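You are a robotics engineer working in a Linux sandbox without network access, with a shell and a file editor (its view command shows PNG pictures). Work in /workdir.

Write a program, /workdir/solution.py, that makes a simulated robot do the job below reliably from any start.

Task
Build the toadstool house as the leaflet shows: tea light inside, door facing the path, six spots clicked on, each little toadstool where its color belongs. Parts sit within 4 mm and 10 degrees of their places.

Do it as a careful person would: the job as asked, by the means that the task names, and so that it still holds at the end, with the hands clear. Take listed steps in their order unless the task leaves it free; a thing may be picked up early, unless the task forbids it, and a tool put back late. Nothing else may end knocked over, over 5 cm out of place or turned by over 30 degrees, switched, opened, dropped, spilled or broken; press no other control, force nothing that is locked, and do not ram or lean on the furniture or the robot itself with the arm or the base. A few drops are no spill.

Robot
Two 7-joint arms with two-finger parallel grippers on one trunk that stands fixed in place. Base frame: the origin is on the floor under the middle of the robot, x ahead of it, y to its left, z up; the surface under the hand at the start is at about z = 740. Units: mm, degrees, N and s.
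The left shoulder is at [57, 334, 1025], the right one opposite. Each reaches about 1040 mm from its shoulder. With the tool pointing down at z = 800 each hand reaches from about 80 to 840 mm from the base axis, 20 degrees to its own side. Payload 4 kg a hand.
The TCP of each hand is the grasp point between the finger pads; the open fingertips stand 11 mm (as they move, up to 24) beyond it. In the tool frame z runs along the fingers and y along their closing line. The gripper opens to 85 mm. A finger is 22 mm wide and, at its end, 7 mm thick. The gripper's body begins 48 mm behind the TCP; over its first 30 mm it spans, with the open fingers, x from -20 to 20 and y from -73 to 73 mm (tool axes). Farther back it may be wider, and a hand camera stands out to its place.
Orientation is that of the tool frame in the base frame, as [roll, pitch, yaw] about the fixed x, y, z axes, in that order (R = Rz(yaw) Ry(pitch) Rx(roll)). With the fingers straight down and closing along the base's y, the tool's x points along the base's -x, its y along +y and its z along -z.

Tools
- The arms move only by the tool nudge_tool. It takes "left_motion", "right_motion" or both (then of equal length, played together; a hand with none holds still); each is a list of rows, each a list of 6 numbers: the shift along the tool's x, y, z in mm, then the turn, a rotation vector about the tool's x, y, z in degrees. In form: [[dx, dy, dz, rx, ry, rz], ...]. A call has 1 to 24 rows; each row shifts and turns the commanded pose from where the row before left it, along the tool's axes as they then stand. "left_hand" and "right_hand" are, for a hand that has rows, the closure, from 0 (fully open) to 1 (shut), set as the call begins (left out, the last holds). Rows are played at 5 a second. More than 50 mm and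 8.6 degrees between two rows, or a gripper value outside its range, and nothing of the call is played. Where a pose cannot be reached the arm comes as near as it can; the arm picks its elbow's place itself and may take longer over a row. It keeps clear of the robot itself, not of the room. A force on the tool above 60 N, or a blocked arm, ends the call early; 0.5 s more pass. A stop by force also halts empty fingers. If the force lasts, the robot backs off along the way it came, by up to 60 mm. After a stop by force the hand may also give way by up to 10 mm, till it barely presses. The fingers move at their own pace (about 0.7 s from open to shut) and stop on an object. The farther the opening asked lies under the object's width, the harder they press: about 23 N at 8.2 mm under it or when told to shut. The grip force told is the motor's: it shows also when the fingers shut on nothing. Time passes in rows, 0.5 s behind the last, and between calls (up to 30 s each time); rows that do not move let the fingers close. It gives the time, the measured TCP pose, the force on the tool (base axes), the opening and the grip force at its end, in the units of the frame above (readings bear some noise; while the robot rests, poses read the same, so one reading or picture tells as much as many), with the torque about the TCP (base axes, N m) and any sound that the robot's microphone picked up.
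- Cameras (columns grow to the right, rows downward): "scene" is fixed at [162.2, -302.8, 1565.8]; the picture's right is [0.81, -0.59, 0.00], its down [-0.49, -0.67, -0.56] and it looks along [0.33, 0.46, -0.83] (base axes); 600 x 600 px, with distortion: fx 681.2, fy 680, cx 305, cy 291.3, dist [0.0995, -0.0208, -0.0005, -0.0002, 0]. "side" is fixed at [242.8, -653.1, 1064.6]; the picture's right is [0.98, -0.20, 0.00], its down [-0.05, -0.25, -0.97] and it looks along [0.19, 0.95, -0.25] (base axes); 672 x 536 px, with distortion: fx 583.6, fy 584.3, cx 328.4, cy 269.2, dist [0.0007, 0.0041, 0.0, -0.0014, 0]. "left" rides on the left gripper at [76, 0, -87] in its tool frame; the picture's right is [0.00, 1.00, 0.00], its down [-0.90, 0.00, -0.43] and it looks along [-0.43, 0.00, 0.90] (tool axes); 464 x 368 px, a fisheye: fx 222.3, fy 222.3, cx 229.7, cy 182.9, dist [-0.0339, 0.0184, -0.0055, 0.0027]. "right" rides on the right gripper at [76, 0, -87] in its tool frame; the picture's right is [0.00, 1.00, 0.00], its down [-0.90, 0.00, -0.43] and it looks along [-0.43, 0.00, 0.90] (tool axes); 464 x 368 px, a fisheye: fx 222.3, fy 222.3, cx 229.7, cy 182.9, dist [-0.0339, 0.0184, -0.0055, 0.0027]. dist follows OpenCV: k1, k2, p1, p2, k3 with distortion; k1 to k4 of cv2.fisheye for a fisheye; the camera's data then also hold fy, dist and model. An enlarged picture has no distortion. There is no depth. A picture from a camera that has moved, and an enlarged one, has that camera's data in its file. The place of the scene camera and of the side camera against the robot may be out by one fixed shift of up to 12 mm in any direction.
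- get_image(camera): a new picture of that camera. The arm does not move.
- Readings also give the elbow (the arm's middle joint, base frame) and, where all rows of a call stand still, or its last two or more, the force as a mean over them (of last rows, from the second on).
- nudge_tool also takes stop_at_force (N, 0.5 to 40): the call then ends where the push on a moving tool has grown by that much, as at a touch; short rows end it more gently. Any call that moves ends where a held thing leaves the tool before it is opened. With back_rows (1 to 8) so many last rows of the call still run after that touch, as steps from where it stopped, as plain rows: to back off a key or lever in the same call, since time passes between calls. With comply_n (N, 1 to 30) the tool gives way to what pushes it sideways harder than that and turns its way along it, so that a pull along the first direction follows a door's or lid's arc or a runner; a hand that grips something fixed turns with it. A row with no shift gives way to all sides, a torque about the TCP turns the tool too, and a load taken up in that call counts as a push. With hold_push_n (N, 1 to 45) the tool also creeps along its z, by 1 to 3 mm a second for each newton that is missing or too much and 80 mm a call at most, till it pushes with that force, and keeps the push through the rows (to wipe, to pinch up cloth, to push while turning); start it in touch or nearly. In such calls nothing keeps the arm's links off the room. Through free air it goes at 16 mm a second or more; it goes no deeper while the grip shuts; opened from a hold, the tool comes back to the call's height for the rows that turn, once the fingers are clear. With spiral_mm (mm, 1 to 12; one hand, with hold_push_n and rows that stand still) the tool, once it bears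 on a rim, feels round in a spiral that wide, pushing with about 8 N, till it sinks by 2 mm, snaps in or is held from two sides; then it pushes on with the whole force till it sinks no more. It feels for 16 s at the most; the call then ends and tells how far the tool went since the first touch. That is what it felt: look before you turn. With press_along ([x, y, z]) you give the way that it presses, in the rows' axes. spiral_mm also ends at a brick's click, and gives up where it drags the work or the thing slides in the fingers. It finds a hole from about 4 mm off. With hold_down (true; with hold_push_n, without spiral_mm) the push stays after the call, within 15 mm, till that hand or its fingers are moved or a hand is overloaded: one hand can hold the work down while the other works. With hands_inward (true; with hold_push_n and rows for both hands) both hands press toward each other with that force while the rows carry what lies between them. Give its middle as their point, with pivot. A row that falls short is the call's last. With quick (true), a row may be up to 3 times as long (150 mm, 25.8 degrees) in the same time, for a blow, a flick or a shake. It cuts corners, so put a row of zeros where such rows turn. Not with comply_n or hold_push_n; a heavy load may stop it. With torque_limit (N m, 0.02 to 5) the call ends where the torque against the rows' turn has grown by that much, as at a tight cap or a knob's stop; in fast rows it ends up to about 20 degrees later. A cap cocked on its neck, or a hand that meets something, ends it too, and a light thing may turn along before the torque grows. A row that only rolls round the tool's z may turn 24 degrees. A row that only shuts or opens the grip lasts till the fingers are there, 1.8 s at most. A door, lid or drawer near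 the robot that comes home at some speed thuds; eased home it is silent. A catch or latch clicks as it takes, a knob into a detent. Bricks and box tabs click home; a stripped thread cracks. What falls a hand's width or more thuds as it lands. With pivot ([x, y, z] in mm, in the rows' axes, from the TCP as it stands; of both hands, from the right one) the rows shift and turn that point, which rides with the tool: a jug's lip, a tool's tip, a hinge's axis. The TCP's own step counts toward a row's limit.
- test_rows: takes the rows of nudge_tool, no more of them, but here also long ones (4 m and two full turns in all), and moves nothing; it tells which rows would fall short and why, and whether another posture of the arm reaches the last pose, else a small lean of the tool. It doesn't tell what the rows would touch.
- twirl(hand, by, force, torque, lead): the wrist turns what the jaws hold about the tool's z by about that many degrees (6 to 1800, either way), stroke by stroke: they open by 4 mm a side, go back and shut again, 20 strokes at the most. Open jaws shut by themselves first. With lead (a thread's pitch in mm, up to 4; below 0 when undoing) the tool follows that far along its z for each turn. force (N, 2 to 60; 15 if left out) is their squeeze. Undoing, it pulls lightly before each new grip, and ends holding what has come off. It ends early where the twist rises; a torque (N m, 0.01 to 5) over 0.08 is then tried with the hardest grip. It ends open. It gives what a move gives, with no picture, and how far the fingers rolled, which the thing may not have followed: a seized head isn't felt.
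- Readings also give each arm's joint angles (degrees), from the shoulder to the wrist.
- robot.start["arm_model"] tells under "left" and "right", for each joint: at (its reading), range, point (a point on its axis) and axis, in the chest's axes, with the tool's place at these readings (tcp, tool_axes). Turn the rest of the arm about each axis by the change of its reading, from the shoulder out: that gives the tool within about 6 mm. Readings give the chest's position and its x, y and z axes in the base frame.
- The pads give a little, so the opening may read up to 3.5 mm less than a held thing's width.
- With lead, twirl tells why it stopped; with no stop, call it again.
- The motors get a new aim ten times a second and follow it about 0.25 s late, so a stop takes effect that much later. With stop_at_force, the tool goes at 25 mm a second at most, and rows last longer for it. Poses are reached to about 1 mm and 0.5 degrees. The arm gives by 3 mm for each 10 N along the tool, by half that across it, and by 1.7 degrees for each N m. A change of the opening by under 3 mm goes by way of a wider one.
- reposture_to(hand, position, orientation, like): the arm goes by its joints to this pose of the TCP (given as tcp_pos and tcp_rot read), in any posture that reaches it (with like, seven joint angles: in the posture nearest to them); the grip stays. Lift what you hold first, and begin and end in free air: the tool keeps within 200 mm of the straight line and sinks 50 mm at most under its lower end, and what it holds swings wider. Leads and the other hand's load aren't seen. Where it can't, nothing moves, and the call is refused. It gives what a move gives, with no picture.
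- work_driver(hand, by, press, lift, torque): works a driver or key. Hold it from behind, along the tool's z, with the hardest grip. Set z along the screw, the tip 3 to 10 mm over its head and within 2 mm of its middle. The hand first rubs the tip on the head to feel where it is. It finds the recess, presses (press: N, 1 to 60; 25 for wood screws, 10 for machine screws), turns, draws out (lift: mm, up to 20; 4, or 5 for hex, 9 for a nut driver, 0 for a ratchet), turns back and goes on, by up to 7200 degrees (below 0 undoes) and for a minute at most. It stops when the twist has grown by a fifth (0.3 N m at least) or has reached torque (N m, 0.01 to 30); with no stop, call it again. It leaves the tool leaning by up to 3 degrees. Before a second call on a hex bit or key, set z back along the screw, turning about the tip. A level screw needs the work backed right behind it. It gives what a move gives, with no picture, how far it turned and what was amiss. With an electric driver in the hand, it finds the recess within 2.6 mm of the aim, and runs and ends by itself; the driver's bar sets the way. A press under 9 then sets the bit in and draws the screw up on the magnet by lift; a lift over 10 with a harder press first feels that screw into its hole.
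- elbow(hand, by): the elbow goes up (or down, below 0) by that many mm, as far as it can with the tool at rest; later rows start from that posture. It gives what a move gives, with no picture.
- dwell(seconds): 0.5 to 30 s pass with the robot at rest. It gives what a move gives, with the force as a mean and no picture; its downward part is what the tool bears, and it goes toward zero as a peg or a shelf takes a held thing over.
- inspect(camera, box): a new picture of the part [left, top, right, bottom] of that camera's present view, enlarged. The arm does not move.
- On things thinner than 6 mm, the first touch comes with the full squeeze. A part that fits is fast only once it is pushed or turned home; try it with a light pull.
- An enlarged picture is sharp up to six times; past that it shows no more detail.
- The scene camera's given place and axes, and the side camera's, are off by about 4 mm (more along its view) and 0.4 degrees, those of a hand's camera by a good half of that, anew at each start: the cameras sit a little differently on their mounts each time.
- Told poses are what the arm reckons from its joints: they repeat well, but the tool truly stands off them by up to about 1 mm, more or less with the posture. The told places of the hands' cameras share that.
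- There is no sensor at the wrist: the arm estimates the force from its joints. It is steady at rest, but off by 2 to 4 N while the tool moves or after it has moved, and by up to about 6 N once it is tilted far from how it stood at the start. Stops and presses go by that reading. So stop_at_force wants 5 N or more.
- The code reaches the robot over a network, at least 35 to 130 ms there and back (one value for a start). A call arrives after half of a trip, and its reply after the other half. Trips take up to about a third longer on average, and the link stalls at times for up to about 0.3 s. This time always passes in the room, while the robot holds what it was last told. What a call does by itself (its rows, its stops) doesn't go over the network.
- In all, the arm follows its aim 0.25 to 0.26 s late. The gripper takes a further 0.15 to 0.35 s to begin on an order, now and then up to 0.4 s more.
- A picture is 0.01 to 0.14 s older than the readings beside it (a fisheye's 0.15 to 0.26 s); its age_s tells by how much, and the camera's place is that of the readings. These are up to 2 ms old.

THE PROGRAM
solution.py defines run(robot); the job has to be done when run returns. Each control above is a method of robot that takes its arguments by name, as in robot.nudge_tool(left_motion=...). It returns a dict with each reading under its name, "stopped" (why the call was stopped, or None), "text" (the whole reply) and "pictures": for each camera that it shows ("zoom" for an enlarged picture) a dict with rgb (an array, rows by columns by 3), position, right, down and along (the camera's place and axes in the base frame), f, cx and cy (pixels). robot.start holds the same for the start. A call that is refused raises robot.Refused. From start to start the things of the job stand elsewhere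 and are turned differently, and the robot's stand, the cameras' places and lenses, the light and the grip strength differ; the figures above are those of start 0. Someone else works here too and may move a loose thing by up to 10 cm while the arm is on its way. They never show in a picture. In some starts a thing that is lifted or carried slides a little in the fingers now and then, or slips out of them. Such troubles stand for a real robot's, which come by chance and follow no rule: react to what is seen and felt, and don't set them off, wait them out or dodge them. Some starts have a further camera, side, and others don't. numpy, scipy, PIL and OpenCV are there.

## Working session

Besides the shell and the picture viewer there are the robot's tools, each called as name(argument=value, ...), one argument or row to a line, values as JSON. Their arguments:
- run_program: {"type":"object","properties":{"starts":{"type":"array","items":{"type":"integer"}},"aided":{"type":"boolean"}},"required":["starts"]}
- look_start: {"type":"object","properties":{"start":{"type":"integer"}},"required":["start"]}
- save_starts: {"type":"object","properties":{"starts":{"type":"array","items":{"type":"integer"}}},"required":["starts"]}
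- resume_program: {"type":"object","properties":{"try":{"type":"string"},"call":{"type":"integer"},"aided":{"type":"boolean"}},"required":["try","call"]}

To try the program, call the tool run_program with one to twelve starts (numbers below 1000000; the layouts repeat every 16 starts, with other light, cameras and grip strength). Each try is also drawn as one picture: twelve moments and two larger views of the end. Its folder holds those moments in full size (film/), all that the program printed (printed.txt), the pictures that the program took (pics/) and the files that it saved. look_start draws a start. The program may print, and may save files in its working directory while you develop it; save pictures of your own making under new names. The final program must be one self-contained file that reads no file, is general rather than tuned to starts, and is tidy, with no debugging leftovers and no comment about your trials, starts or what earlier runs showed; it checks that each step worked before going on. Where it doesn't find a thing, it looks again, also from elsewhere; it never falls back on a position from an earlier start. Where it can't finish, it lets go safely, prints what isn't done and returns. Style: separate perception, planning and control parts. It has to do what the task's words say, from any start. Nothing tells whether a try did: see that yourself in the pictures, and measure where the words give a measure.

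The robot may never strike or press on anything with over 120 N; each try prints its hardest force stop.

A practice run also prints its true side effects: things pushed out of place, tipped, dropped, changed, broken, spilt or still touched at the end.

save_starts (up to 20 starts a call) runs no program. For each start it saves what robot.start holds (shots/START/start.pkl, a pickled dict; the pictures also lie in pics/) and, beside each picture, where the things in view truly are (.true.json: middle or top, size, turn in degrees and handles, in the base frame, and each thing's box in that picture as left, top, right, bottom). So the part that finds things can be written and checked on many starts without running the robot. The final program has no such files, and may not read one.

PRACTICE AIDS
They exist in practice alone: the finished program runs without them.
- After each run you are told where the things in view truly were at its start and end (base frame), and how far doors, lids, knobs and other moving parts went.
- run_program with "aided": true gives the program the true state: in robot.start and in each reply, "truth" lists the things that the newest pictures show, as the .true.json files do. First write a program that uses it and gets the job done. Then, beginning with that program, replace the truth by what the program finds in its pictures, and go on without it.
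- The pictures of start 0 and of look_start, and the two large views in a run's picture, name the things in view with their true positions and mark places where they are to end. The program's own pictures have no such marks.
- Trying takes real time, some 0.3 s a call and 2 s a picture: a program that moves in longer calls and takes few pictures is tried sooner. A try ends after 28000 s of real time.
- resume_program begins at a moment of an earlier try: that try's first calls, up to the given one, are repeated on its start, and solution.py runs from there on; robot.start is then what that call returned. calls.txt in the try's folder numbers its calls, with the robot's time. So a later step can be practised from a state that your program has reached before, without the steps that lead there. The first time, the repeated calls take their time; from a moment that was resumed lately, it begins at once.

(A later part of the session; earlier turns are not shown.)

run_program(
  starts=[208,212,213,214,215,218,220,223,209,211,217,221],
)

```text
start 208: the program ran to its end; ended at 687 s after 430 calls; force stops 0; side effects: none; picture: runs/018_start208/film.png
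truly, at the start (base frame, mm): garden base middle [480.0, 150.0, 751.0], turned -90.0 degrees; battery tea light middle [461.0, 310.0, 758.0], turned -100.0 degrees; house wall middle [354.0, 361.0, 771.0], turned -166.0 degrees; door panel middle [441.0, -52.0, 776.0], turned -86.0 degrees; window panel middle [651.0, -41.0, 757.0], turned -60.0 degrees; window panel middle [303.0, 41.0, 757.0], turned 139.0 degrees; toadstool roof middle [605.0, 386.0, 768.0], turned 9.0 degrees; chimney middle [358.0, -165.0, 761.0], turned 1.0 degrees; little toadstool middle [353.0, -66.0, 763.0], turned 25.0 degrees; little toadstool middle [656.0, 100.0, 760.0], turned 149.0 degrees; little toadstool middle [621.0, 7.0, 758.0], turned 101.0 degrees; picket fence middle [513.0, -73.0, 772.0], turned -86.0 degrees; picket fence middle [519.0, -160.0, 772.0], turned -86.0 degrees; roof spot middle [293.0, -63.0, 746.0], turned 32.0 degrees; roof spot middle [316.0, 148.0, 746.0], turned -88.0 degrees; roof spot middle [287.0, -106.0, 746.0], turned -59.0 degrees
truly, at the end (base frame, mm): garden base middle [480.0, 150.0, 751.0], turned -90.0 degrees; battery tea light middle [510.0, 150.0, 770.0], turned -83.0 degrees; house wall middle [511.0, 150.0, 783.0], turned -89.0 degrees; door panel middle [480.0, 149.0, 787.0], turned -89.0 degrees; window panel middle [496.0, 123.0, 797.0], turned -29.0 degrees; window panel middle [495.0, 176.0, 797.0], turned -150.0 degrees; toadstool roof middle [511.0, 149.0, 836.0], turned 31.0 degrees; chimney middle [512.0, 149.0, 870.0], turned 2.0 degrees; little toadstool middle [510.0, 242.0, 775.0], turned 175.0 degrees; little toadstool middle [522.0, 58.0, 772.0], turned 156.0 degrees; little toadstool middle [466.0, 62.0, 770.0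], turned 27.0 degrees; picket fence middle [410.0, 200.0, 774.0], turned -90.0 degrees; picket fence middle [410.0, 100.0, 774.0], turned 90.0 degrees; roof spot middle [543.0, 168.0, 851.0], turned 31.0 degrees; roof spot middle [479.0, 168.0, 851.0], turned -72.0 degrees; roof spot middle [511.0, 186.0, 851.0], turned -76.0 degrees
The house is built.
time 1993 calls 430

start 212: the program ran to its end; ended at 859 s after 486 calls; force stops 0; side effects: none; picture: runs/018_start212/film.png
truly, at the start (base frame, mm): garden base middle [504.0, 67.0, 751.0], turned -4.0 degrees; battery tea light middle [537.0, 229.0, 758.0], turned 178.0 degrees; house wall middle [455.0, 319.0, 771.0], turned 149.0 degrees; door panel middle [603.0, -88.0, 776.0], turned -89.0 degrees; window panel middle [657.0, 71.0, 757.0], turned -76.0 degrees; window panel middle [447.0, -168.0, 757.0], turned 84.0 degrees; toadstool roof middle [692.0, 289.0, 768.0], turned 70.0 degrees; chimney middle [493.0, -217.0, 761.0], turned 130.0 degrees; little toadstool middle [698.0, -5.0, 763.0], turned -39.0 degrees; little toadstool middle [500.0, -160.0, 760.0], turned -31.0 degrees; little toadstool middle [777.0, 41.0, 758.0], turned -94.0 degrees; picket fence middle [674.0, -113.0, 772.0], turned -89.0 degrees; picket fence middle [675.0, -201.0, 772.0], turned -89.0 degrees; roof spot middle [485.0, -278.0, 746.0], turned 21.0 degrees; roof spot middle [402.0, -211.0, 746.0], turned 29.0 degrees; roof spot middle [410.0, -276.0, 746.0], turned 144.0 degrees
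truly, at the end (base frame, mm): garden base middle [504.0, 67.0, 751.0], turned -4.0 degrees; battery tea light middle [506.0, 97.0, 770.0], turned 176.0 degrees; house wall middle [507.0, 97.0, 783.0], turned -4.0 degrees; door panel middle [505.0, 66.0, 787.0], turned -5.0 degrees; window panel middle [480.0, 83.0, 797.0], turned -64.0 degrees; window panel middle [533.0, 80.0, 797.0], turned 56.0 degrees; toadstool roof middle [508.0, 97.0, 836.0], turned 54.0 degrees; chimney middle [508.0, 97.0, 870.0], turned 154.0 degrees; little toadstool middle [415.0, 104.0, 775.0], turned -43.0 degrees; little toadstool middle [600.0, 102.0, 772.0], turned -19.0 degrees; little toadstool middle [592.0, 46.0, 770.0], turned 6.0 degrees; picket fence middle [549.0, -6.0, 774.0], turned -4.0 degrees; picket fence middle [449.0, 1.0, 774.0], turned -4.0 degrees; roof spot middle [471.0, 101.0, 851.0], turned -45.0 degrees; roof spot middle [529.0, 127.0, 851.0], turned -22.0 degrees; roof spot middle [523.0, 63.0, 851.0], turned 2.0 degrees
Setback: the fingers did not get hold of the spot.
The house is built.
time 2224 calls 486

start 213: the program ran to its end; ended at 1119 s after 568 calls; force stops 0; side effects: none; picture: runs/018_start213/film.png
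truly, at the start (base frame, mm): garden base middle [589.0, 109.0, 751.0], turned 81.0 degrees; battery tea light middle [372.0, 74.0, 758.0], turned 147.0 degrees; house wall middle [331.0, 284.0, 771.0], turned -117.0 degrees; door panel middle [465.0, -71.0, 776.0], turned -90.0 degrees; window panel middle [393.0, -166.0, 752.0], turned 87.0 degrees; window panel middle [290.0, -40.0, 757.0], turned -38.0 degrees; toadstool roof middle [553.0, 342.0, 768.0], turned -65.0 degrees; chimney middle [380.0, -282.0, 761.0], turned 159.0 degrees; little toadstool middle [582.0, -96.0, 773.0], turned 0.0 degrees; little toadstool middle [412.0, 179.0, 760.0], turned 42.0 degrees; little toadstool middle [426.0, -21.0, 758.0], turned -8.0 degrees; picket fence middle [535.0, -96.0, 772.0], turned -90.0 degrees; picket fence middle [535.0, -184.0, 772.0], turned -90.0 degrees; roof spot middle [341.0, -121.0, 746.0], turned -94.0 degrees; roof spot middle [647.0, -269.0, 746.0], turned 25.0 degrees; roof spot middle [396.0, -272.0, 746.0], turned -77.0 degrees
truly, at the end (base frame, mm): garden base middle [589.0, 109.0, 751.0], turned 81.0 degrees; battery tea light middle [560.0, 114.0, 770.0], turned 152.0 degrees; house wall middle [560.0, 113.0, 783.0], turned 81.0 degrees; door panel middle [590.0, 108.0, 787.0], turned 80.0 degrees; window panel middle [571.0, 85.0, 797.0], turned 20.0 degrees; window panel middle [580.0, 137.0, 797.0], turned 141.0 degrees; toadstool roof middle [561.0, 113.0, 836.0], turned -100.0 degrees; chimney middle [561.0, 114.0, 870.0], turned -170.0 degrees; little toadstool middle [545.0, 24.0, 775.0], turned -85.0 degrees; little toadstool middle [563.0, 208.0, 772.0], turned 91.0 degrees; little toadstool middle [618.0, 194.0,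 770.0], turned -2.0 degrees; picket fence middle [667.0, 147.0, 774.0], turned -99.0 degrees; picket fence middle [651.0, 49.0, 774.0], turned -100.0 degrees; roof spot middle [532.0, 137.0, 851.0], turned -58.0 degrees; roof spot middle [589.0, 90.0, 851.0], turned -15.0 degrees; roof spot middle [596.0, 126.0, 851.0], turned -56.0 degrees
Setback: the fingers did not get hold of the spot.
The house is built.
time 2639 calls 568

start 214: the program ran to its end; ended at 1264 s after 612 calls; force stops 0; side effects: none; picture: runs/018_start214/film.png
truly, at the start (base frame, mm): garden base middle [659.0, 193.0, 751.0], turned -94.0 degrees; battery tea light middle [593.0, 516.0, 758.0], turned -18.0 degrees; house wall middle [506.0, 437.0, 771.0], turned -113.0 degrees; door panel middle [615.0, 29.0, 776.0], turned -90.0 degrees; window panel middle [437.0, -104.0, 746.0], turned -179.0 degrees; window panel middle [535.0, -128.0, 757.0], turned -24.0 degrees; toadstool roof middle [743.0, 426.0, 768.0], turned 128.0 degrees; chimney middle [481.0, 2.0, 761.0], turned -176.0 degrees; little toadstool middle [628.0, -148.0, 763.0], turned 27.0 degrees; little toadstool middle [837.0, 169.0, 760.0], turned -55.0 degrees; little toadstool middle [472.0, 73.0, 758.0], turned -70.0 degrees; picket fence middle [685.0, 4.0, 772.0], turned -90.0 degrees; picket fence middle [685.0, -84.0, 772.0], turned -90.0 degrees; roof spot middle [539.0, -85.0, 746.0], turned -147.0 degrees; roof spot middle [443.0, -61.0, 746.0], turned 15.0 degrees; roof spot middle [494.0, -162.0, 746.0], turned 68.0 degrees
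truly, at the end (base frame, mm): garden base middle [659.0, 193.0, 751.0], turned -94.0 degrees; battery tea light middle [688.0, 190.0, 770.0], turned -29.0 degrees; house wall middle [689.0, 190.0, 783.0], turned -94.0 degrees; door panel middle [659.0, 192.0, 787.0], turned -94.0 degrees; window panel middle [676.0, 218.0, 797.0], turned -154.0 degrees; window panel middle [673.0, 165.0, 797.0], turned -34.0 degrees; toadstool roof middle [690.0, 190.0, 836.0], turned 146.0 degrees; chimney middle [691.0, 190.0, 870.0], turned -166.0 degrees; little toadstool middle [696.0, 282.0, 775.0], turned 7.0 degrees; little toadstool middle [695.0, 99.0, 772.0], turned 16.0 degrees; little toadstool middle [639.0, 106.0, 770.0], turned -150.0 degrees; picket fence middle [593.0, 248.0, 774.0], turned -94.0 degrees; picket fence middle [586.0, 148.0, 774.0], turned -94.0 degrees; roof spot middle [723.0, 206.0, 851.0], turned -91.0 degrees; roof spot middle [721.0, 169.0, 851.0], turned 26.0 degrees; roof spot middle [659.0, 211.0, 851.0], turned 95.0 degrees
Setback: the tea light is not where it was.
The house is built.
time 2886 calls 612

start 215: the program ran to its end; ended at 708 s after 426 calls; force stops 0; side effects: none; picture: runs/018_start215/film.png
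truly, at the start (base frame, mm): garden base middle [393.0, 254.0, 751.0], turned 88.0 degrees; battery tea light middle [659.0, 351.0, 758.0], turned -133.0 degrees; house wall middle [350.0, 471.0, 771.0], turned 57.0 degrees; door panel middle [465.0, 79.0, 776.0], turned -90.0 degrees; window panel middle [561.0, 148.0, 757.0], turned 110.0 degrees; window panel middle [377.0, 51.0, 757.0], turned 88.0 degrees; toadstool roof middle [607.0, 516.0, 768.0], turned -21.0 degrees; chimney middle [584.0, 201.0, 761.0], turned 63.0 degrees; little toadstool middle [311.0, -115.0, 763.0], turned 53.0 degrees; little toadstool middle [498.0, -100.0, 760.0], turned 48.0 degrees; little toadstool middle [391.0, -55.0, 758.0], turned -35.0 degrees; picket fence middle [535.0, 54.0, 772.0], turned -90.0 degrees; picket fence middle [535.0, -34.0, 772.0], turned -90.0 degrees; roof spot middle [339.0, 89.0, 746.0], turned -96.0 degrees; roof spot middle [286.0, -64.0, 746.0], turned -34.0 degrees; roof spot middle [427.0, -108.0, 746.0], turned 131.0 degrees
truly, at the end (base frame, mm): garden base middle [394.0, 254.0, 751.0], turned 88.0 degrees; battery tea light middle [363.0, 255.0, 770.0], turned -106.0 degrees; house wall middle [364.0, 255.0, 783.0], turned 88.0 degrees; door panel middle [395.0, 255.0, 787.0], turned 88.0 degrees; window panel middle [380.0, 281.0, 797.0], turned 148.0 degrees; window panel middle [379.0, 229.0, 797.0], turned 28.0 degrees; toadstool roof middle [365.0, 256.0, 836.0], turned -32.0 degrees; chimney middle [365.0, 256.0, 870.0], turned 63.0 degrees; little toadstool middle [361.0, 163.0, 775.0], turned 22.0 degrees; little toadstool middle [354.0, 348.0, 772.0], turned 63.0 degrees; little toadstool middle [410.0, 343.0, 770.0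], turned 23.0 degrees; picket fence middle [465.0, 302.0, 774.0], turned -91.0 degrees; picket fence middle [462.0, 202.0, 774.0], turned -92.0 degrees; roof spot middle [333.0, 275.0, 851.0], turned -97.0 degrees; roof spot middle [332.0, 238.0, 851.0], turned 39.0 degrees; roof spot middle [364.0, 219.0, 851.0], turned 114.0 degrees
The house is built.
time 1896 calls 426

start 218: the program ran to its end; ended at 953 s after 507 calls; force stops 0; side effects: none; picture: runs/018_start218/film.png
truly, at the start (base frame, mm): garden base middle [496.0, 104.0, 751.0], turned -90.0 degrees; battery tea light middle [426.0, 334.0, 758.0], turned 123.0 degrees; house wall middle [523.0, 322.0, 771.0], turned -8.0 degrees; door panel middle [479.0, -74.0, 776.0], turned -81.0 degrees; window panel middle [646.0, 91.0, 757.0], turned 166.0 degrees; window panel middle [690.0, -218.0, 746.0], turned 98.0 degrees; toadstool roof middle [679.0, 335.0, 768.0], turned -132.0 degrees; chimney middle [733.0, 15.0, 761.0], turned 52.0 degrees; little toadstool middle [399.0, -166.0, 763.0], turned -170.0 degrees; little toadstool middle [656.0, -75.0, 758.0], turned -16.0 degrees; little toadstool middle [342.0, 5.0, 758.0], turned -152.0 degrees; picket fence middle [553.0, -88.0, 772.0], turned -81.0 degrees; picket fence middle [567.0, -175.0, 772.0], turned -81.0 degrees; roof spot middle [526.0, -265.0, 746.0], turned -67.0 degrees; roof spot middle [344.0, 184.0, 746.0], turned -179.0 degrees; roof spot middle [386.0, -115.0, 746.0], turned -149.0 degrees
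truly, at the end (base frame, mm): garden base middle [497.0, 104.0, 751.0], turned -90.0 degrees; battery tea light middle [527.0, 104.0, 770.0], turned 107.0 degrees; house wall middle [527.0, 103.0, 783.0], turned -91.0 degrees; door panel middle [497.0, 104.0, 787.0], turned -91.0 degrees; window panel middle [512.0, 77.0, 797.0], turned -31.0 degrees; window panel middle [512.0, 130.0, 797.0], turned -150.0 degrees; toadstool roof middle [528.0, 103.0, 836.0], turned -151.0 degrees; chimney middle [528.0, 103.0, 870.0], turned 52.0 degrees; little toadstool middle [528.0, 196.0, 775.0], turned -21.0 degrees; little toadstool middle [538.0, 12.0, 772.0], turned -91.0 degrees; little toadstool middle [482.0, 15.0, 770.0], turned 150.0 degrees; picket fence middle [427.0, 154.0, 774.0], turned -90.0 degrees; picket fence middle [427.0, 55.0, 774.0], turned -90.0 degrees; roof spot middle [496.0, 122.0, 851.0], turned 6.0 degrees; roof spot middle [560.0, 121.0, 851.0], turned -120.0 degrees; roof spot middle [527.0, 66.0, 851.0], turned -165.0 degrees
The house is built.
time 2376 calls 507

start 220: the program ran to its end; ended at 708 s after 431 calls; force stops 0; side effects: none; picture: runs/018_start220/film.png
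truly, at the start (base frame, mm): garden base middle [530.0, 150.0, 751.0], turned -90.0 degrees; battery tea light middle [456.0, 384.0, 758.0], turned 7.0 degrees; house wall middle [365.0, 53.0, 771.0], turned -168.0 degrees; door panel middle [515.0, -21.0, 776.0], turned -90.0 degrees; window panel middle [671.0, 218.0, 757.0], turned 150.0 degrees; window panel middle [335.0, 184.0, 757.0], turned -108.0 degrees; toadstool roof middle [672.0, 401.0, 768.0], turned 8.0 degrees; chimney middle [763.0, -200.0, 761.0], turned 170.0 degrees; little toadstool middle [459.0, -20.0, 763.0], turned 147.0 degrees; little toadstool middle [725.0, -82.0, 760.0], turned -33.0 degrees; little toadstool middle [357.0, -87.0, 758.0], turned -46.0 degrees; picket fence middle [585.0, -46.0, 772.0], turned -90.0 degrees; picket fence middle [585.0, -134.0, 772.0], turned -90.0 degrees; roof spot middle [378.0, 269.0, 746.0], turned 171.0 degrees; roof spot middle [407.0, 312.0, 746.0], turned 83.0 degrees; roof spot middle [404.0, -22.0, 746.0], turned 47.0 degrees
truly, at the end (base frame, mm): garden base middle [530.0, 150.0, 751.0], turned -90.0 degrees; battery tea light middle [561.0, 150.0, 770.0], turned -8.0 degrees; house wall middle [561.0, 150.0, 783.0], turned -90.0 degrees; door panel middle [530.0, 150.0, 787.0], turned -90.0 degrees; window panel middle [546.0, 176.0, 797.0], turned -149.0 degrees; window panel middle [546.0, 123.0, 797.0], turned -30.0 degrees; toadstool roof middle [562.0, 150.0, 836.0], turned 30.0 degrees; chimney middle [562.0, 150.0, 870.0], turned -160.0 degrees; little toadstool middle [560.0, 242.0, 775.0], turned -122.0 degrees; little toadstool middle [572.0, 58.0, 772.0], turned 9.0 degrees; little toadstool middle [517.0, 62.0,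 770.0], turned -1.0 degrees; picket fence middle [460.0, 200.0, 774.0], turned -89.0 degrees; picket fence middle [461.0, 100.0, 774.0], turned 90.0 degrees; roof spot middle [562.0, 187.0, 851.0], turned 112.0 degrees; roof spot middle [594.0, 168.0, 851.0], turned 127.0 degrees; roof spot middle [561.0, 113.0, 851.0], turned 2.0 degrees
The house is built.
time 2009 calls 431

start 223: the program ran to its end; ended at 1012 s after 524 calls; force stops 0; side effects: none; picture: runs/018_start223/film.png
truly, at the start (base frame, mm): garden base middle [640.0, 159.0, 751.0], turned -177.0 degrees; battery tea light middle [425.0, 247.0, 758.0], turned 79.0 degrees; house wall middle [436.0, 326.0, 771.0], turned 0.0 degrees; door panel middle [590.0, 2.0, 776.0], turned -89.0 degrees; window panel middle [783.0, 13.0, 757.0], turned 2.0 degrees; window panel middle [470.0, -156.0, 757.0], turned 10.0 degrees; toadstool roof middle [660.0, 371.0, 768.0], turned -22.0 degrees; chimney middle [703.0, -108.0, 771.0], turned -68.0 degrees; little toadstool middle [669.0, -201.0, 763.0], turned -97.0 degrees; little toadstool middle [379.0, 27.0, 760.0], turned -154.0 degrees; little toadstool middle [703.0, 9.0, 768.0], turned 22.0 degrees; picket fence middle [661.0, -21.0, 772.0], turned -89.0 degrees; picket fence middle [663.0, -109.0, 772.0], turned -89.0 degrees; roof spot middle [465.0, 155.0, 746.0], turned 134.0 degrees; roof spot middle [395.0, -188.0, 746.0], turned -12.0 degrees; roof spot middle [661.0, -251.0, 746.0], turned 120.0 degrees
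truly, at the end (base frame, mm): garden base middle [640.0, 159.0, 751.0], turned -177.0 degrees; battery tea light middle [641.0, 129.0, 770.0], turned 7.0 degrees; house wall middle [642.0, 128.0, 783.0], turned -177.0 degrees; door panel middle [640.0, 159.0, 787.0], turned -177.0 degrees; window panel middle [668.0, 145.0, 797.0], turned 123.0 degrees; window panel middle [615.0, 142.0, 797.0], turned -117.0 degrees; toadstool roof middle [642.0, 128.0, 836.0], turned 2.0 degrees; chimney middle [642.0, 127.0, 870.0], turned 25.0 degrees; little toadstool middle [734.0, 134.0, 775.0], turned -3.0 degrees; little toadstool middle [550.0, 112.0, 772.0], turned -151.0 degrees; little toadstool middle [552.0, 168.0, 770.0], turned 54.0 degrees; picket fence middle [686.0, 232.0, 774.0], turned -177.0 degrees; picket fence middle [586.0, 226.0, 774.0], turned 3.0 degrees; roof spot middle [625.0, 95.0, 851.0], turned 75.0 degrees; roof spot middle [659.0, 160.0, 851.0], turned -40.0 degrees; roof spot middle [622.0, 159.0, 851.0], turned 96.0 degrees
The house is built.
time 2537 calls 524

start 209: the program ran to its end; ended at 777 s after 455 calls; force stops 0; side effects: none; picture: runs/018_start209/film.png
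truly, at the start (base frame, mm): garden base middle [544.0, 206.0, 751.0], turned -10.0 degrees; battery tea light middle [528.0, 492.0, 758.0], turned -178.0 degrees; house wall middle [501.0, 404.0, 771.0], turned 160.0 degrees; door panel middle [563.0, 27.0, 776.0], turned -90.0 degrees; window panel middle [433.0, -121.0, 757.0], turned 57.0 degrees; window panel middle [529.0, -36.0, 767.0], turned 77.0 degrees; toadstool roof middle [657.0, 473.0, 768.0], turned 27.0 degrees; chimney middle [435.0, 37.0, 761.0], turned -48.0 degrees; little toadstool middle [815.0, -92.0, 763.0], turned -119.0 degrees; little toadstool middle [675.0, -58.0, 770.0], turned -143.0 degrees; little toadstool middle [734.0, 79.0, 758.0], turned 180.0 degrees; picket fence middle [634.0, 2.0, 772.0], turned -90.0 degrees; picket fence middle [634.0, -86.0, 772.0], turned -90.0 degrees; roof spot middle [579.0, -156.0, 746.0], turned 3.0 degrees; roof spot middle [466.0, -23.0, 746.0], turned 128.0 degrees; roof spot middle [483.0, -164.0, 746.0], turned 88.0 degrees
truly, at the end (base frame, mm): garden base middle [545.0, 206.0, 751.0], turned -10.0 degrees; battery tea light middle [551.0, 235.0, 770.0], turned 112.0 degrees; house wall middle [551.0, 235.0, 783.0], turned -10.0 degrees; door panel middle [545.0, 205.0, 787.0], turned -10.0 degrees; window panel middle [574.0, 215.0, 797.0], turned 50.0 degrees; window panel middle [522.0, 225.0, 797.0], turned -70.0 degrees; toadstool roof middle [551.0, 235.0, 836.0], turned -10.0 degrees; chimney middle [552.0, 234.0, 870.0], turned -44.0 degrees; little toadstool middle [459.0, 252.0, 775.0], turned -113.0 degrees; little toadstool middle [643.0, 231.0, 772.0], turned -108.0 degrees; little toadstool middle [629.0, 176.0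, 770.0], turned 169.0 degrees; picket fence middle [582.0, 127.0, 774.0], turned 169.0 degrees; picket fence middle [483.0, 147.0, 774.0], turned 170.0 degrees; roof spot middle [527.0, 206.0, 851.0], turned -37.0 degrees; roof spot middle [588.0, 228.0, 851.0], turned 135.0 degrees; roof spot middle [515.0, 241.0, 851.0], turned 139.0 degrees
The house is built.
time 2131 calls 455

start 211: the program ran to its end; ended at 1035 s after 541 calls; force stops 0; side effects: none; picture: runs/018_start211/film.png
truly, at the start (base frame, mm): garden base middle [571.0, 247.0, 751.0], turned -86.0 degrees; battery tea light middle [338.0, 464.0, 758.0], turned 42.0 degrees; house wall middle [385.0, 380.0, 771.0], turned -3.0 degrees; door panel middle [515.0, 79.0, 776.0], turned -90.0 degrees; window panel middle [719.0, 170.0, 757.0], turned -29.0 degrees; window panel middle [430.0, 155.0, 757.0], turned -155.0 degrees; toadstool roof middle [601.0, 486.0, 768.0], turned -43.0 degrees; chimney middle [338.0, 119.0, 761.0], turned -147.0 degrees; little toadstool middle [722.0, 45.0, 763.0], turned -58.0 degrees; little toadstool middle [373.0, 58.0, 760.0], turned -98.0 degrees; little toadstool middle [737.0, -94.0, 758.0], turned -50.0 degrees; picket fence middle [585.0, 54.0, 772.0], turned -90.0 degrees; picket fence middle [585.0, -34.0, 772.0], turned -90.0 degrees; roof spot middle [390.0, -71.0, 746.0], turned 101.0 degrees; roof spot middle [323.0, -13.0, 746.0], turned 38.0 degrees; roof spot middle [438.0, 11.0, 746.0], turned 121.0 degrees
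truly, at the end (base frame, mm): garden base middle [571.0, 246.0, 751.0], turned -86.0 degrees; battery tea light middle [601.0, 249.0, 770.0], turned 47.0 degrees; house wall middle [601.0, 248.0, 783.0], turned -86.0 degrees; door panel middle [571.0, 246.0, 787.0], turned -86.0 degrees; window panel middle [588.0, 221.0, 797.0], turned -26.0 degrees; window panel middle [584.0, 273.0, 797.0], turned -146.0 degrees; toadstool roof middle [602.0, 248.0, 836.0], turned -26.0 degrees; chimney middle [603.0, 248.0, 870.0], turned -136.0 degrees; little toadstool middle [594.0, 340.0, 775.0], turned -99.0 degrees; little toadstool middle [620.0, 157.0, 772.0], turned -123.0 degrees; little toadstool middle [563.0, 158.0, 770.0], turned -1.0 degrees; picket fence middle [498.0, 292.0, 774.0], turned -86.0 degrees; picket fence middle [504.0, 192.0, 774.0], turned -86.0 degrees; roof spot middle [599.0, 285.0, 851.0], turned 90.0 degrees; roof spot middle [633.0, 269.0, 851.0], turned 103.0 degrees; roof spot middle [605.0, 211.0, 851.0], turned 95.0 degrees
Setback: the window slipped out of the fingers.
The house is built.
time 2442 calls 541

start 217: the program ran to its end; ended at 823 s after 476 calls; force stops 0; side effects: none; picture: runs/018_start217/film.png
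truly, at the start (base frame, mm): garden base middle [683.0, 213.0, 751.0], turned -97.0 degrees; battery tea light middle [430.0, 470.0, 758.0], turned -168.0 degrees; house wall middle [469.0, 363.0, 771.0], turned 173.0 degrees; door panel middle [565.0, 29.0, 776.0], turned -90.0 degrees; window panel middle [451.0, -143.0, 757.0], turned -44.0 degrees; window panel middle [622.0, 77.0, 746.0], turned 179.0 degrees; toadstool roof middle [634.0, 446.0, 768.0], turned 50.0 degrees; chimney middle [466.0, 57.0, 761.0], turned -155.0 degrees; little toadstool middle [818.0, -106.0, 763.0], turned -45.0 degrees; little toadstool middle [423.0, 187.0, 760.0], turned 122.0 degrees; little toadstool middle [758.0, -5.0, 758.0], turned 84.0 degrees; picket fence middle [635.0, 4.0, 772.0], turned -90.0 degrees; picket fence middle [635.0, -84.0, 772.0], turned -90.0 degrees; roof spot middle [479.0, -60.0, 746.0], turned 161.0 degrees; roof spot middle [595.0, -169.0, 746.0], turned 146.0 degrees; roof spot middle [411.0, 16.0, 746.0], turned 0.0 degrees
truly, at the end (base frame, mm): garden base middle [683.0, 213.0, 751.0], turned -97.0 degrees; battery tea light middle [713.0, 209.0, 770.0], turned -159.0 degrees; house wall middle [713.0, 209.0, 783.0], turned -97.0 degrees; door panel middle [683.0, 213.0, 787.0], turned -96.0 degrees; window panel middle [696.0, 184.0, 797.0], turned -37.0 degrees; window panel middle [702.0, 237.0, 797.0], turned -156.0 degrees; toadstool roof middle [714.0, 209.0, 836.0], turned 24.0 degrees; chimney middle [715.0, 208.0, 870.0], turned -146.0 degrees; little toadstool middle [725.0, 300.0, 775.0], turned -120.0 degrees; little toadstool middle [714.0, 116.0, 772.0], turned 114.0 degrees; little toadstool middle [659.0, 127.0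, 770.0], turned -130.0 degrees; picket fence middle [620.0, 271.0, 774.0], turned -97.0 degrees; picket fence middle [607.0, 172.0, 774.0], turned 83.0 degrees; roof spot middle [718.0, 245.0, 851.0], turned 141.0 degrees; roof spot middle [680.0, 194.0, 851.0], turned -115.0 degrees; roof spot middle [748.0, 224.0, 851.0], turned 38.0 degrees
The house is built.
time 2165 calls 476

start 221: the program ran to its end; ended at 1079 s after 553 calls; force stops 0; side effects: none; picture: runs/018_start221/film.png
truly, at the start (base frame, mm): garden base middle [573.0, 166.0, 751.0], turned -84.0 degrees; battery tea light middle [511.0, 452.0, 758.0], turned -158.0 degrees; house wall middle [411.0, 239.0, 771.0], turned 86.0 degrees; door panel middle [561.0, -3.0, 776.0], turned -90.0 degrees; window panel middle [399.0, 170.0, 757.0], turned 1.0 degrees; window panel middle [708.0, 162.0, 757.0], turned -94.0 degrees; toadstool roof middle [664.0, 423.0, 768.0], turned 45.0 degrees; chimney middle [437.0, -159.0, 761.0], turned 16.0 degrees; little toadstool middle [423.0, -93.0, 763.0], turned -148.0 degrees; little toadstool middle [429.0, 18.0, 760.0], turned 93.0 degrees; little toadstool middle [825.0, -125.0, 758.0], turned -100.0 degrees; picket fence middle [631.0, -27.0, 772.0], turned -90.0 degrees; picket fence middle [632.0, -115.0, 772.0], turned -90.0 degrees; roof spot middle [481.0, 4.0, 746.0], turned -126.0 degrees; roof spot middle [389.0, -45.0, 746.0], turned 1.0 degrees; roof spot middle [468.0, -218.0, 746.0], turned 117.0 degrees
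truly, at the end (base frame, mm): garden base middle [573.0, 165.0, 751.0], turned -84.0 degrees; battery tea light middle [604.0, 168.0, 770.0], turned -147.0 degrees; house wall middle [604.0, 168.0, 783.0], turned -84.0 degrees; door panel middle [574.0, 165.0, 787.0], turned -84.0 degrees; window panel middle [591.0, 140.0, 797.0], turned -24.0 degrees; window panel middle [586.0, 193.0, 797.0], turned -144.0 degrees; toadstool roof middle [605.0, 168.0, 836.0], turned 36.0 degrees; chimney middle [605.0, 168.0, 870.0], turned 22.0 degrees; little toadstool middle [594.0, 260.0, 775.0], turned -7.0 degrees; little toadstool middle [625.0, 78.0, 772.0], turned 70.0 degrees; little toadstool middle [568.0, 77.0, 770.0], turned -64.0 degrees; picket fence middle [499.0, 208.0, 774.0], turned -83.0 degrees; picket fence middle [509.0, 109.0, 774.0], turned 96.0 degrees; roof spot middle [608.0, 132.0, 851.0], turned -135.0 degrees; roof spot middle [638.0, 153.0, 851.0], turned 33.0 degrees; roof spot middle [601.0, 205.0, 851.0], turned 138.0 degrees
Setback: the roof slipped out of the fingers.
The house is built.
time 2600 calls 553
```

```bash
cd /workdir; cp -r src src_bak_018; ls runs/018_start208 | grep -v state | head -20; for r in runs/018_*; do echo "$(basename $r) miss $(grep -c 'PRESS False' $r/log.txt) setdown $(grep -c SETDOWN $r/log.txt) repost $(grep -c REPOSTURE $r/log.txt) test $(grep -c '  test' $r/log.txt) exam $(grep -c ' examine ' $r/log.txt) rescue $(grep -c RESCUE $r/log.txt) short $(grep -c 'fell short' $r/log.txt) $(grep REVIEW $r/log.txt | grep -o '0\.[0-9]*' | sort -n | head -4 | tr '\n' ' ')"; done; python3 exp/sum.py 018_ | awk '/^==/{print;next} /!|\[|P-|down|test|<|r[0-9]|E#|ADOPT/{print}' | cut -c1-330 | head -90
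```

```text
calls.txt
film
film.png
fits.pkl
house.png
log.txt
pics
printed.txt
solution.py
sweep42.pkl
018_start208 miss 0 setdown 0 repost 0 test 0 exam 0 rescue 0 short 0 0.0 0.0 0.0 0.19 
018_start209 miss 0 setdown 0 repost 0 test 0 exam 1 rescue 0 short 0 0.0 0.0 0.0 0.16 
018_start211 miss 0 setdown 2 repost 0 test 0 exam 3 rescue 0 short 0 0.0 0.0 0.0 0.0 
018_start212 miss 0 setdown 0 repost 0 test 0 exam 0 rescue 0 short 0 0.0 0.0 0.0 0.05 
018_start213 miss 0 setdown 3 repost 0 test 0 exam 3 rescue 0 short 0 0.0 0.0 0.0 0.0 
018_start214 miss 0 setdown 1 repost 1 test 1 exam 13 rescue 0 short 0 0.0 0.0 0.0 0.0 
018_start215 miss 0 setdown 0 repost 0 test 0 exam 0 rescue 0 short 0 0.0 0.0 0.0 0.01 
018_start217 miss 0 setdown 2 repost 0 test 0 exam 1 rescue 0 short 0 0.0 0.0 0.0 0.0 
018_start218 miss 0 setdown 3 repost 1 test 1 exam 2 rescue 0 short 0 0.0 0.0 0.0 0.0 
018_start220 miss 0 setdown 0 repost 0 test 0 exam 0 rescue 0 short 0 0.0 0.0 0.0 0.0 
018_start221 miss 0 setdown 2 repost 0 test 0 exam 4 rescue 0 short 0 0.0 0.0 0.0 0.09 
018_start223 miss 0 setdown 3 repost 0 test 0 exam 4 rescue 0 short 0 0.0 0.0 0.0 0.0 
== 018_start208
c169 5 roof: q.87 L2 t0/0 [#32 anchor 0.67 d-0.1,0.1,-0.1 r0,-0] P+-0.3
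c324 13 purpl: q.94 L9 t0/0 [#80 anchor 0.81 d-1.4,0.8,0.0 r0,-0] P+-0.2
== 018_start209
 cal 0.19 cal 0.34 E#1:door,.78,l0
c101 1 wall: q.89 L6 t0/0 [#12 anchor 0.63 d0.3,0.0,-0.2 r-0,-0] P+-0.6
c378 15 orang: q.90 q.85 R45 t30/30 [#95 anchor 0.60 d0.3,0.0,0.4 r0,-0] [#98 anchor 0.58 d-0.2,-0.1,-0.1 r-0,-0] P+0.6
== 018_start211
c112 2 windo: q.88 L22 t0/0 !c121 the window slipped out of the fingers E#14:wind,.25,l90 E#15:wind,.78,l90
c196 3 windo: q.78r2 R105 t35/0 downT E#24:wind,.74,l90 q.74r2 q.75r2 L69 t30/60 downT q.87 L26 t0/0 P+-0.5
c434 13 purpl: q.91 R31 t10/10 [#89 anchor 0.80 d-1.8,0.9,-0.0 r0,0] P+0.2
== 018_start212
c93 1 wall: q.90 L6 t0/0 [#11 anchor 0.54 d-0.6,-0.1,-0.4 r-0,0] P+0.4
c270 10 spot: q.99 R9 t0/0 !c279 the fingers did not get hold of the spot
== 018_start213
c133 3 windo: E#19:wind,.83,l90 q.83r3 L103 t31/60 downT [#21 load 0.83 d-1.6,0.1,-0.5 r0,0] q.95 L20 t0/0 P+-1.1
c276 9 spot: q.99 L12 t0/0 !c285 the fingers did not get hold of the spot
c363 11 spot: E#71:spot,.97,l0 q.99 R94 t10/10 downT q.98 L14 t0/0 P+0.2
c405 12 chimn: E#80:chim,.89,l83 q.89r1 q.90r1 q.88r1 q.90r1 R62 t17/7 downT q.93r1 L69 t38/45 P+-0.1
c460 13 purpl: q.94 L7 t0/0 [#93 anchor 0.87 d-1.9,0.5,0.3 r-0,0] P+0.1
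== 018_start214
 cal 0.16 cal 0.20 E#1:door,.81,l0 E#2:wind,.06,l133 E#3:wind,.14,l68 E#4:wind,.91,l0 E#5:wind,.21,l60 E#6:wind,.26,l90 E#7:wind,.16,l86 E#8:wind,.21,l142 E#9:wind,.22,l90
c153 0 tea: q.92 E#11:tea,.20,l139 q.92X#12 !c168 the tea light is not where it was E#13:door,.81,l0 E#14:wind,.40,l180 E#15:wind,.74,l90
c291 3 windo: q.77r2 R76 t30/60 downT q.95 L18 t0/0 P+-1.0
c500 13 purpl: q.95 L7 t0/0 [#97 anchor 0.80 d-1.9,0.6,0.4 r0,-0] P+0.0
c580 17 fence: (test) q.79 R22 t20/20 P+-0.2
== 018_start215
c165 5 roof: q.85 L4 t0/0 [#34 load 0.90 d0.1,0.0,-0.1 r-0,-0] P+0.4
c320 13 purpl: q.95 L10 t0/0 [#80 anchor 0.90 d-1.6,-0.3,0.3 r-0,0] P+-0.1
== 018_start217
c132 3 windo: E#19:wind,.78,l90 q.78r1 L63 t45/45 downT q.92 L19 t0/0 P+-0.6
c351 13 purpl: q.91 L40 t30/30 [#84 load 0.78 d-1.5,0.0,-1.3 r10,-1] downF q.96 L8 t0/0 P+-0.2
c408 15 orang: q.75 L52 t45/45 [#99 anchor 0.60 d-0.2,-0.4,-0.1 r0,0] [#100 load 0.87 d1.6,0.1,-5.2 r12,-2] P+1.3
== 018_start218
c133 3 windo: q.90r1 R9 t0/0 downT q.90r1 R72 t30/60 downT q.93 L21 t0/0 P+-0.9
c299 10 spot: (test) q.97 R14 t0/0 P+-0.6
c382 14 yello: E#89:yell,.72,l125 q.72r2 L95 t11/46 downT E#92:yell,.78,l74 q.78r1 L70 t44/30 [#94 anchor 0.57 d0.2,0.1,0.0 r0,0] [#97 anchor 0.61 d0.1,0.0,0.3 r0,0] P+0.4
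== 018_start220
c324 13 purpl: q.96 R11 t0/0 [#80 anchor 0.79 d-1.8,-0.0,-0.4 r0,-0] P+-0.4
== 018_start221
 cal 0.21 cal 0.20 E#1:door,.74,l0
c80 0 tea: q.93 E#3:tea,.93,l180 q.93r2 q.99r2 L128 t45/45 downT [#6 load 0.62 d-1.0,0.1,0.0 r0,1] E#7:tea,.84,l91 q.84r1 q.83r1 L60 t31/60 downT q.92 L1 t0/0 P+0.6
c154 1 wall: q.89 L11 t0/0 [#19 load 0.85 d-0.6,0.1,3.5 r-0,1] P+-0.2
c231 5 roof: q.85 L1 t0/0 !c240 the roof slipped out of the fingers E#42:roof,.85,l13
c444 13 purpl: q.87 R44 t30/30 [#92 anchor 0.52 d-1.7,0.1,0.3 r0,0] [#95 anchor 0.51 d-0.1,0.1,0.4 r0,-0] P+0.0
c484 15 orang: q.88 L8 t0/0 [#105 load 0.94 d1.4,0.2,-2.8 r9,-1] P+1.6
c505 16 fence: q.88 L19 t20/20 [#111 load 0.93 d0.5,-0.2,3.1 r0,-2] P+-0.7
== 018_start223
 cal 0.17 cal 0.34 E#1:door,.78,l0
c140 3 windo: q.92 L29 t20/20 downT q.90 L23 t0/0 P+-0.8
c311 11 spot: E#70:spot,.75,l0 q.75 q.99 R38 t10/10 downT q.98 L14 t0/0 P+0.9
c357 12 chimn: E#80:chim,.71,l0 q.71 q.73 R33 t30/30 [#83 anchor 0.76 d-0.8,-1.8,-0.0 r-0,0] P+-0.3
c390 13 purpl: q.85 L23 t10/10 [#89 anchor 0.78 d-0.8,2.8,0.2 r0,0] [#91 load 0.64 d0.3,0.1,-0.4 r-1,-1] P+-0.3
c410 14 yello: E#94:yell,.78,l0 q.78 L10 t0/0 P+0.3
c438 15 orang: q.85 R2 t0/0 downT q.89 L20 t10/10 P+-0.3
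c474 16 fence: q.89 L28 t10/10 [#110 anchor 0.67 d0.0,-0.1,0.1 r-0,0] P+0.0
```

```bash
cd /workdir; f() { sed 's/chain.*//; s/J \[[^]]*\]//' | cut -c1-250; }; awk '{c=substr($2,2)+0} c>=270 && c<=280' runs/018_start212/log.txt | f; grep " parts " runs/018_start212/log.txt | cut -c1-600; echo; awk '{c=substr($2,2)+0} c>=276 && c<=286' runs/018_start213/log.txt | f;  grep " parts " runs/018_start213/log.txt | cut -c1-600; grep "chimney" runs/018_start213/log.txt | f | head -5
```

```text
1610 c270    fit60 seated spot sup 0.98 n 250 [-0.61  0.57 -0.53] [ 0.15 -0.17 -0.  ]
1611 c270 STEP 10 spot
1620 c272    r 14 {'right_hand': 0.59} [ 410.4 -275.2  825.3]  w 34.3 F [0.7 1.  2.1] 
1622 c273    fit61 locate spot True q 0.99 rest 0 [ 410.51 -275.91  745.74] [ 0.68 -0.51 -0.24] 1.8
1624 c274 take spot right cost 9 (w19 g0 tilt 0/0 open 16/6) to [486.6  66.7 845.1]
1626 c275    r 3 {'right_hand': 0.59} [ 411.4 -275.9  800.4]  w 34.3 F [-0.3  1.   3.3] 
1628 c276    r 8 {'stop_at_force': 8.0} [ 411.  -275.8  765.3]  w 34.3 F [0.8 2.2 1.5] 
1631 c277    r 4 {'right_hand': 1.0} [ 411.  -275.8  765.3]  w 0.0 F [0.5 1.9 1.3] 
1633 c278    r 4 {'right_hand': 0.59} [ 411.  -275.8  765.3]  w 34.8 F [0.4 2.2 1.7] 
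1635 c279    r 6 {} [ 411.4 -275.9  825.2]  w 34.8 F [-1.2 -0.3 -1. ] 
1635 c279 SETBACK the fingers did not get hold of the spot
1640 c280    r 16 {'right_hand': 0.01} [ 359.2 -272.1  965.8]  w 84.0 F [1.7 1.2 0.7] 
 934 c72 parts [('rack', 0.79, 0, 664, -157), ('roof', 0.87, 0, 691, 290), ('wall', 0.82, 0, 455, 319), ('tea li', 0.74, 0, 536, 228), ('fence', 0.86, 0, 674, -199), ('fence', 0.85, 0, 673, -111), ('door', 0.74, 0, 602, -87), ('purple', 0.86, 0, 776, 41), ('yellow', 0.89, 0, 499, -159), ('orange', 0.86, 0, 698, -4), ('window', 0.89, 0, 446, -166), ('window', 0.86, 0, 657, 71), ('chimne', 0.94, 0, 493, -216), ('spot', 0.96, 0, 612, -284), ('spot', 0.92, 0, 409, -275), ('spot', 0.91, 0, 484, -277), ('spot', 0.9, 0, 402, -210), ('spot', 0.89, 0, 695, 96), ('spot', 0.86, 0, 702, 44)]
1754 c316 parts [('rack', 0.9, 0, 664, -155), ('fence', 0.86, 0, 674, -199), ('fence', 0.88, 0, 673, -112), ('purple', 0.93, 0, 777, 41), ('yellow', 0.9, 0, 499, -159), ('orange', 0.88, 0, 698, -4), ('chimne', 0.94, 0, 493, -216), ('spot', 0.95, 0, 612, -284), ('spot', 0.94, 0, 470, -294)]

1608 c276    fit57 seated spot sup 0.98 n 238 [ 0.38 -0.07  0.71] [ 0.25 -0.35  0.23]
1608 c276 STEP 9 spot
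1622 c278    l 15 {'left_hand': 0.59} [275.6 105.  825.3]  w 34.7 F [ 0.8  0.3 -0.7] 
1625 c279    fit58 locate spot True q 0.99 rest 0 [275.5  104.78 745.98] [ 0.18 -0.31 -0.01] 0.1
1626 c280 take spot left cost 12 (w19 g0 tilt 0/0 open 16/6) to [553.71  76.64 845.1 ]
1628 c281    l 3 {'left_hand': 0.59} [275.3 104.4 800.4]  w 34.7 F [ 1.4  0.5 -0.4] 
1631 c282    l 8 {'stop_at_force': 8.0} [275.3 104.9 765.9]  w 34.7 F [ 1.2  0.  -1. ] 
1633 c283    l 4 {'left_hand': 1.0} [275.3 104.9 765.9]  w 0.0 F [ 0.9  0.  -1.5] 
1636 c284    l 4 {'left_hand': 0.59} [275.3 104.9 765.9]  w 34.7 F [ 0.7  0.2 -1.5] 
1638 c285    l 6 {} [275.5 104.9 825.9]  w 34.7 F [ 0.7 -0.5 -1.5] 
1638 c285 SETBACK the fingers did not get hold of the spot
1644 c286    l 17 {} [ 330.2  534.5 1050. ]  w 34.7 F [ 0.3 -0.9 -0.8] 
 840 c72 parts [('rack', 0.8, 0, 525, -139), ('roof', 0.86, 0, 552, 342), ('wall', 0.85, 0, 330, 284), ('tea li', 0.76, 0, 371, 74), ('fence', 0.85, 0, 535, -183), ('fence', 0.83, 0, 535, -95), ('door', 0.76, 0, 464, -70), ('purple', 0.91, 0, 426, -20), ('yellow', 0.78, 0, 410, 179), ('orange', 0.86, 0, 582, -95), ('window', 0.87, 0, 289, -39), ('window', 0.76, 3, 393, -167), ('chimne', 0.87, 0, 381, -282), ('spot', 0.94, 0, 647, -269), ('spot', 0.92, 0, 395, -272), ('spot', 0.9, 0, 347, 206), ('spot', 0.88, 0, 341, -121), ('spot', 0.88, 0, 349, 132), ('spot', 0.84, 0, 275, 105)]
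1769 c323 parts [('rack', 0.88, 0, 525, -139), ('fence', 0.83, 0, 535, -183), ('fence', 0.83, 0, 534, -95), ('purple', 0.92, 0, 426, -20), ('yellow', 0.82, 0, 411, 179), ('orange', 0.87, 0, 581, -95), ('chimne', 0.95, 0, 381, -282), ('spot', 0.95, 0, 647, -268), ('spot', 1.0, 0, 395, -272), ('spot', 0.86, 0, 298, 19)]
2151 c405 STEP 12 chimney
2203 c418    fit80 examine chimney [ 381.07 -282.17] 20 q 0.89 rest 1 [ 367.8  -286.72  749.61] lean 83 12s
2203 c418    fit81 locate chimney True q 0.89 rest 1 [ 367.8  -286.72  749.61] [3.72 7.53 7.03] 96.8
2225 c421    fit82 locate chimney True q 0.90 rest 1 [ 367.77 -287.04  749.51] [-0.03 -0.32 -0.1 ] 0.0
2230 c424    fit83 locate chimney True q 0.88 rest 1 [ 367.74 -286.69  749.33] [-0.04  0.37 -0.18] 0.1
```

```bash
cd /workdir; grep "examine\| parts " runs/018_start214/log.txt | cut -c1-520; cat exp/tier1.py
```

```text
 974 c81    fit1 examine door [613.98  29.27] 37.65427993433887 q 0.81 rest 0 [615.02  29.48 776.34] lean 0 10s
1034 c90    fit2 examine window [613.11  26.67] 32.88416178880101 q 0.06 rest 4 [607.99  35.02 894.58] lean 133 5s
1082 c99    fit3 examine window [480.6    5.08] 32.88416178880101 q 0.14 rest 4 [439.39  -4.62 858.07] lean 68 4s
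1139 c108    fit4 examine window [539.17 -88.32] 32.88416178880101 q 0.91 rest 0 [ 535.05 -128.19  756.65] lean 0 8s
1192 c117    fit5 examine window [814.   103.92] 32.88416178880101 q 0.21 rest 1 [865.65  67.12 824.53] lean 60 6s
1242 c126    fit6 examine window [ 473.6 -389.3] 32.88416178880101 q 0.26 rest 1 [ 477.59 -366.94  746.11] lean 90 8s
1293 c135    fit7 examine window [492.   249.93] 32.88416178880101 q 0.16 rest 4 [473.31 220.88 850.34] lean 86 7s
1343 c144    fit8 examine window [ 496.   -164.07] 32.88416178880101 q 0.21 rest 1 [ 499.62 -154.78  865.59] lean 142 7s
1398 c153    fit9 examine window [ 479.13 -237.24] 32.88416178880101 q 0.22 rest 1 [ 479.74 -264.99  746.35] lean 90 11s
1401 c153 parts [('rack', 0.77, 0, 674, -40), ('roof', 0.88, 0, 743, 427), ('wall', 0.84, 0, 505, 437), ('tea li', 0.73, 0, 593, 517), ('fence', 0.8, 0, 684, 4), ('fence', 0.77, 0, 684, -84), ('purple', 0.82, 0, 471, 72), ('yellow', 0.89, 0, 838, 169), ('orange', 0.79, 0, 627, -147), ('window', 0.81, 0, 535, -127), ('chimne', 0.86, 0, 480, 1), ('spot', 0.95, 0, 537, -84), ('spot', 0.89, 0, 817, 105), ('spot', 0.87, 0, 488, 249), ('spot', 0.87, 0, 442, -61), ('spot', 0.86, 0, 493, -162), ('spot', 0.79, 0, 422, -128)
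1473 c168    fit11 examine tea light [600.26 505.47] 20 q 0.20 rest 2 [587.91 502.88 844.02] lean 139 3s
1704 c214    fit13 examine door [615.02  29.48] 37.65427993433887 q 0.81 rest 0 [615.09  29.38 776.51] lean 0 9s
1767 c223    fit14 examine window [611.05  30.89] 32.88416178880101 q 0.40 rest 1 [615.11  29.39 776.13] lean 180 16s
1829 c232    fit15 examine window [ 436.82 -104.04] 32.88416178880101 q 0.74 rest 2 [ 436.58 -104.54  746.05] lean 90 14s
1833 c232 parts [('rack', 0.85, 0, 674, -40), ('roof', 0.88, 0, 743, 427), ('wall', 0.84, 0, 505, 437), ('fence', 0.81, 0, 684, 3), ('fence', 0.8, 0, 684, -84), ('purple', 0.92, 0, 471, 72), ('yellow', 0.89, 0, 838, 169), ('orange', 0.79, 0, 627, -147), ('window', 0.85, 0, 535, -127), ('chimne', 0.87, 0, 480, 1), ('spot', 0.93, 0, 538, -84), ('spot', 0.9, 0, 817, 104), ('spot', 0.88, 0, 488, 249), ('spot', 0.88, 0, 442, -61), ('spot', 0.88, 0, 493, -162), ('spot', 0.82, 0, 422, -128), ('tea li', 0.78, 0, 631, 448),
"""tier1.py RUN.. : first-tier search on saved first sweeps against what the run found"""
exec(open('/workdir/exp/st.py').read())
for run in sys.argv[1:]:
    run=run.split('/')[-1]; W,A,V=first_world(run); old=[t for t in W.things if t.kind in PARTS]; W.things=[t for t in W.things if t.kind not in PARTS]
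    t0=time.time(); W.map_clutter(V); S={k:W.search(V,k,CERTAIN) for k in PARTS}; new=[t for t in W.things if t.kind in PARTS]
    m=lambda a,b: a.kind is b.kind and np.linalg.norm(a.middle-b.middle)<5 and turn_apart(a.kind,a.frame,b.frame)<15
    rank=lambda t: next((k for k,s in enumerate(S[t.kind]) if np.linalg.norm(s-t.middle[:2])<20),None)
    print(run,'%.0fs'%(time.time()-t0),len(new),'missed',[(t.kind.name,*map(int,t.middle[:2]),t.rest,'rank',rank(t)) for t in old if not any(m(t,o) for o in new)],'extra',[(t.kind.name,*map(int,t.middle[:2]),t.rest,round(float(t.quality),2)) for t in new if not any(m(t,o) for o in old)],flush=True)
```

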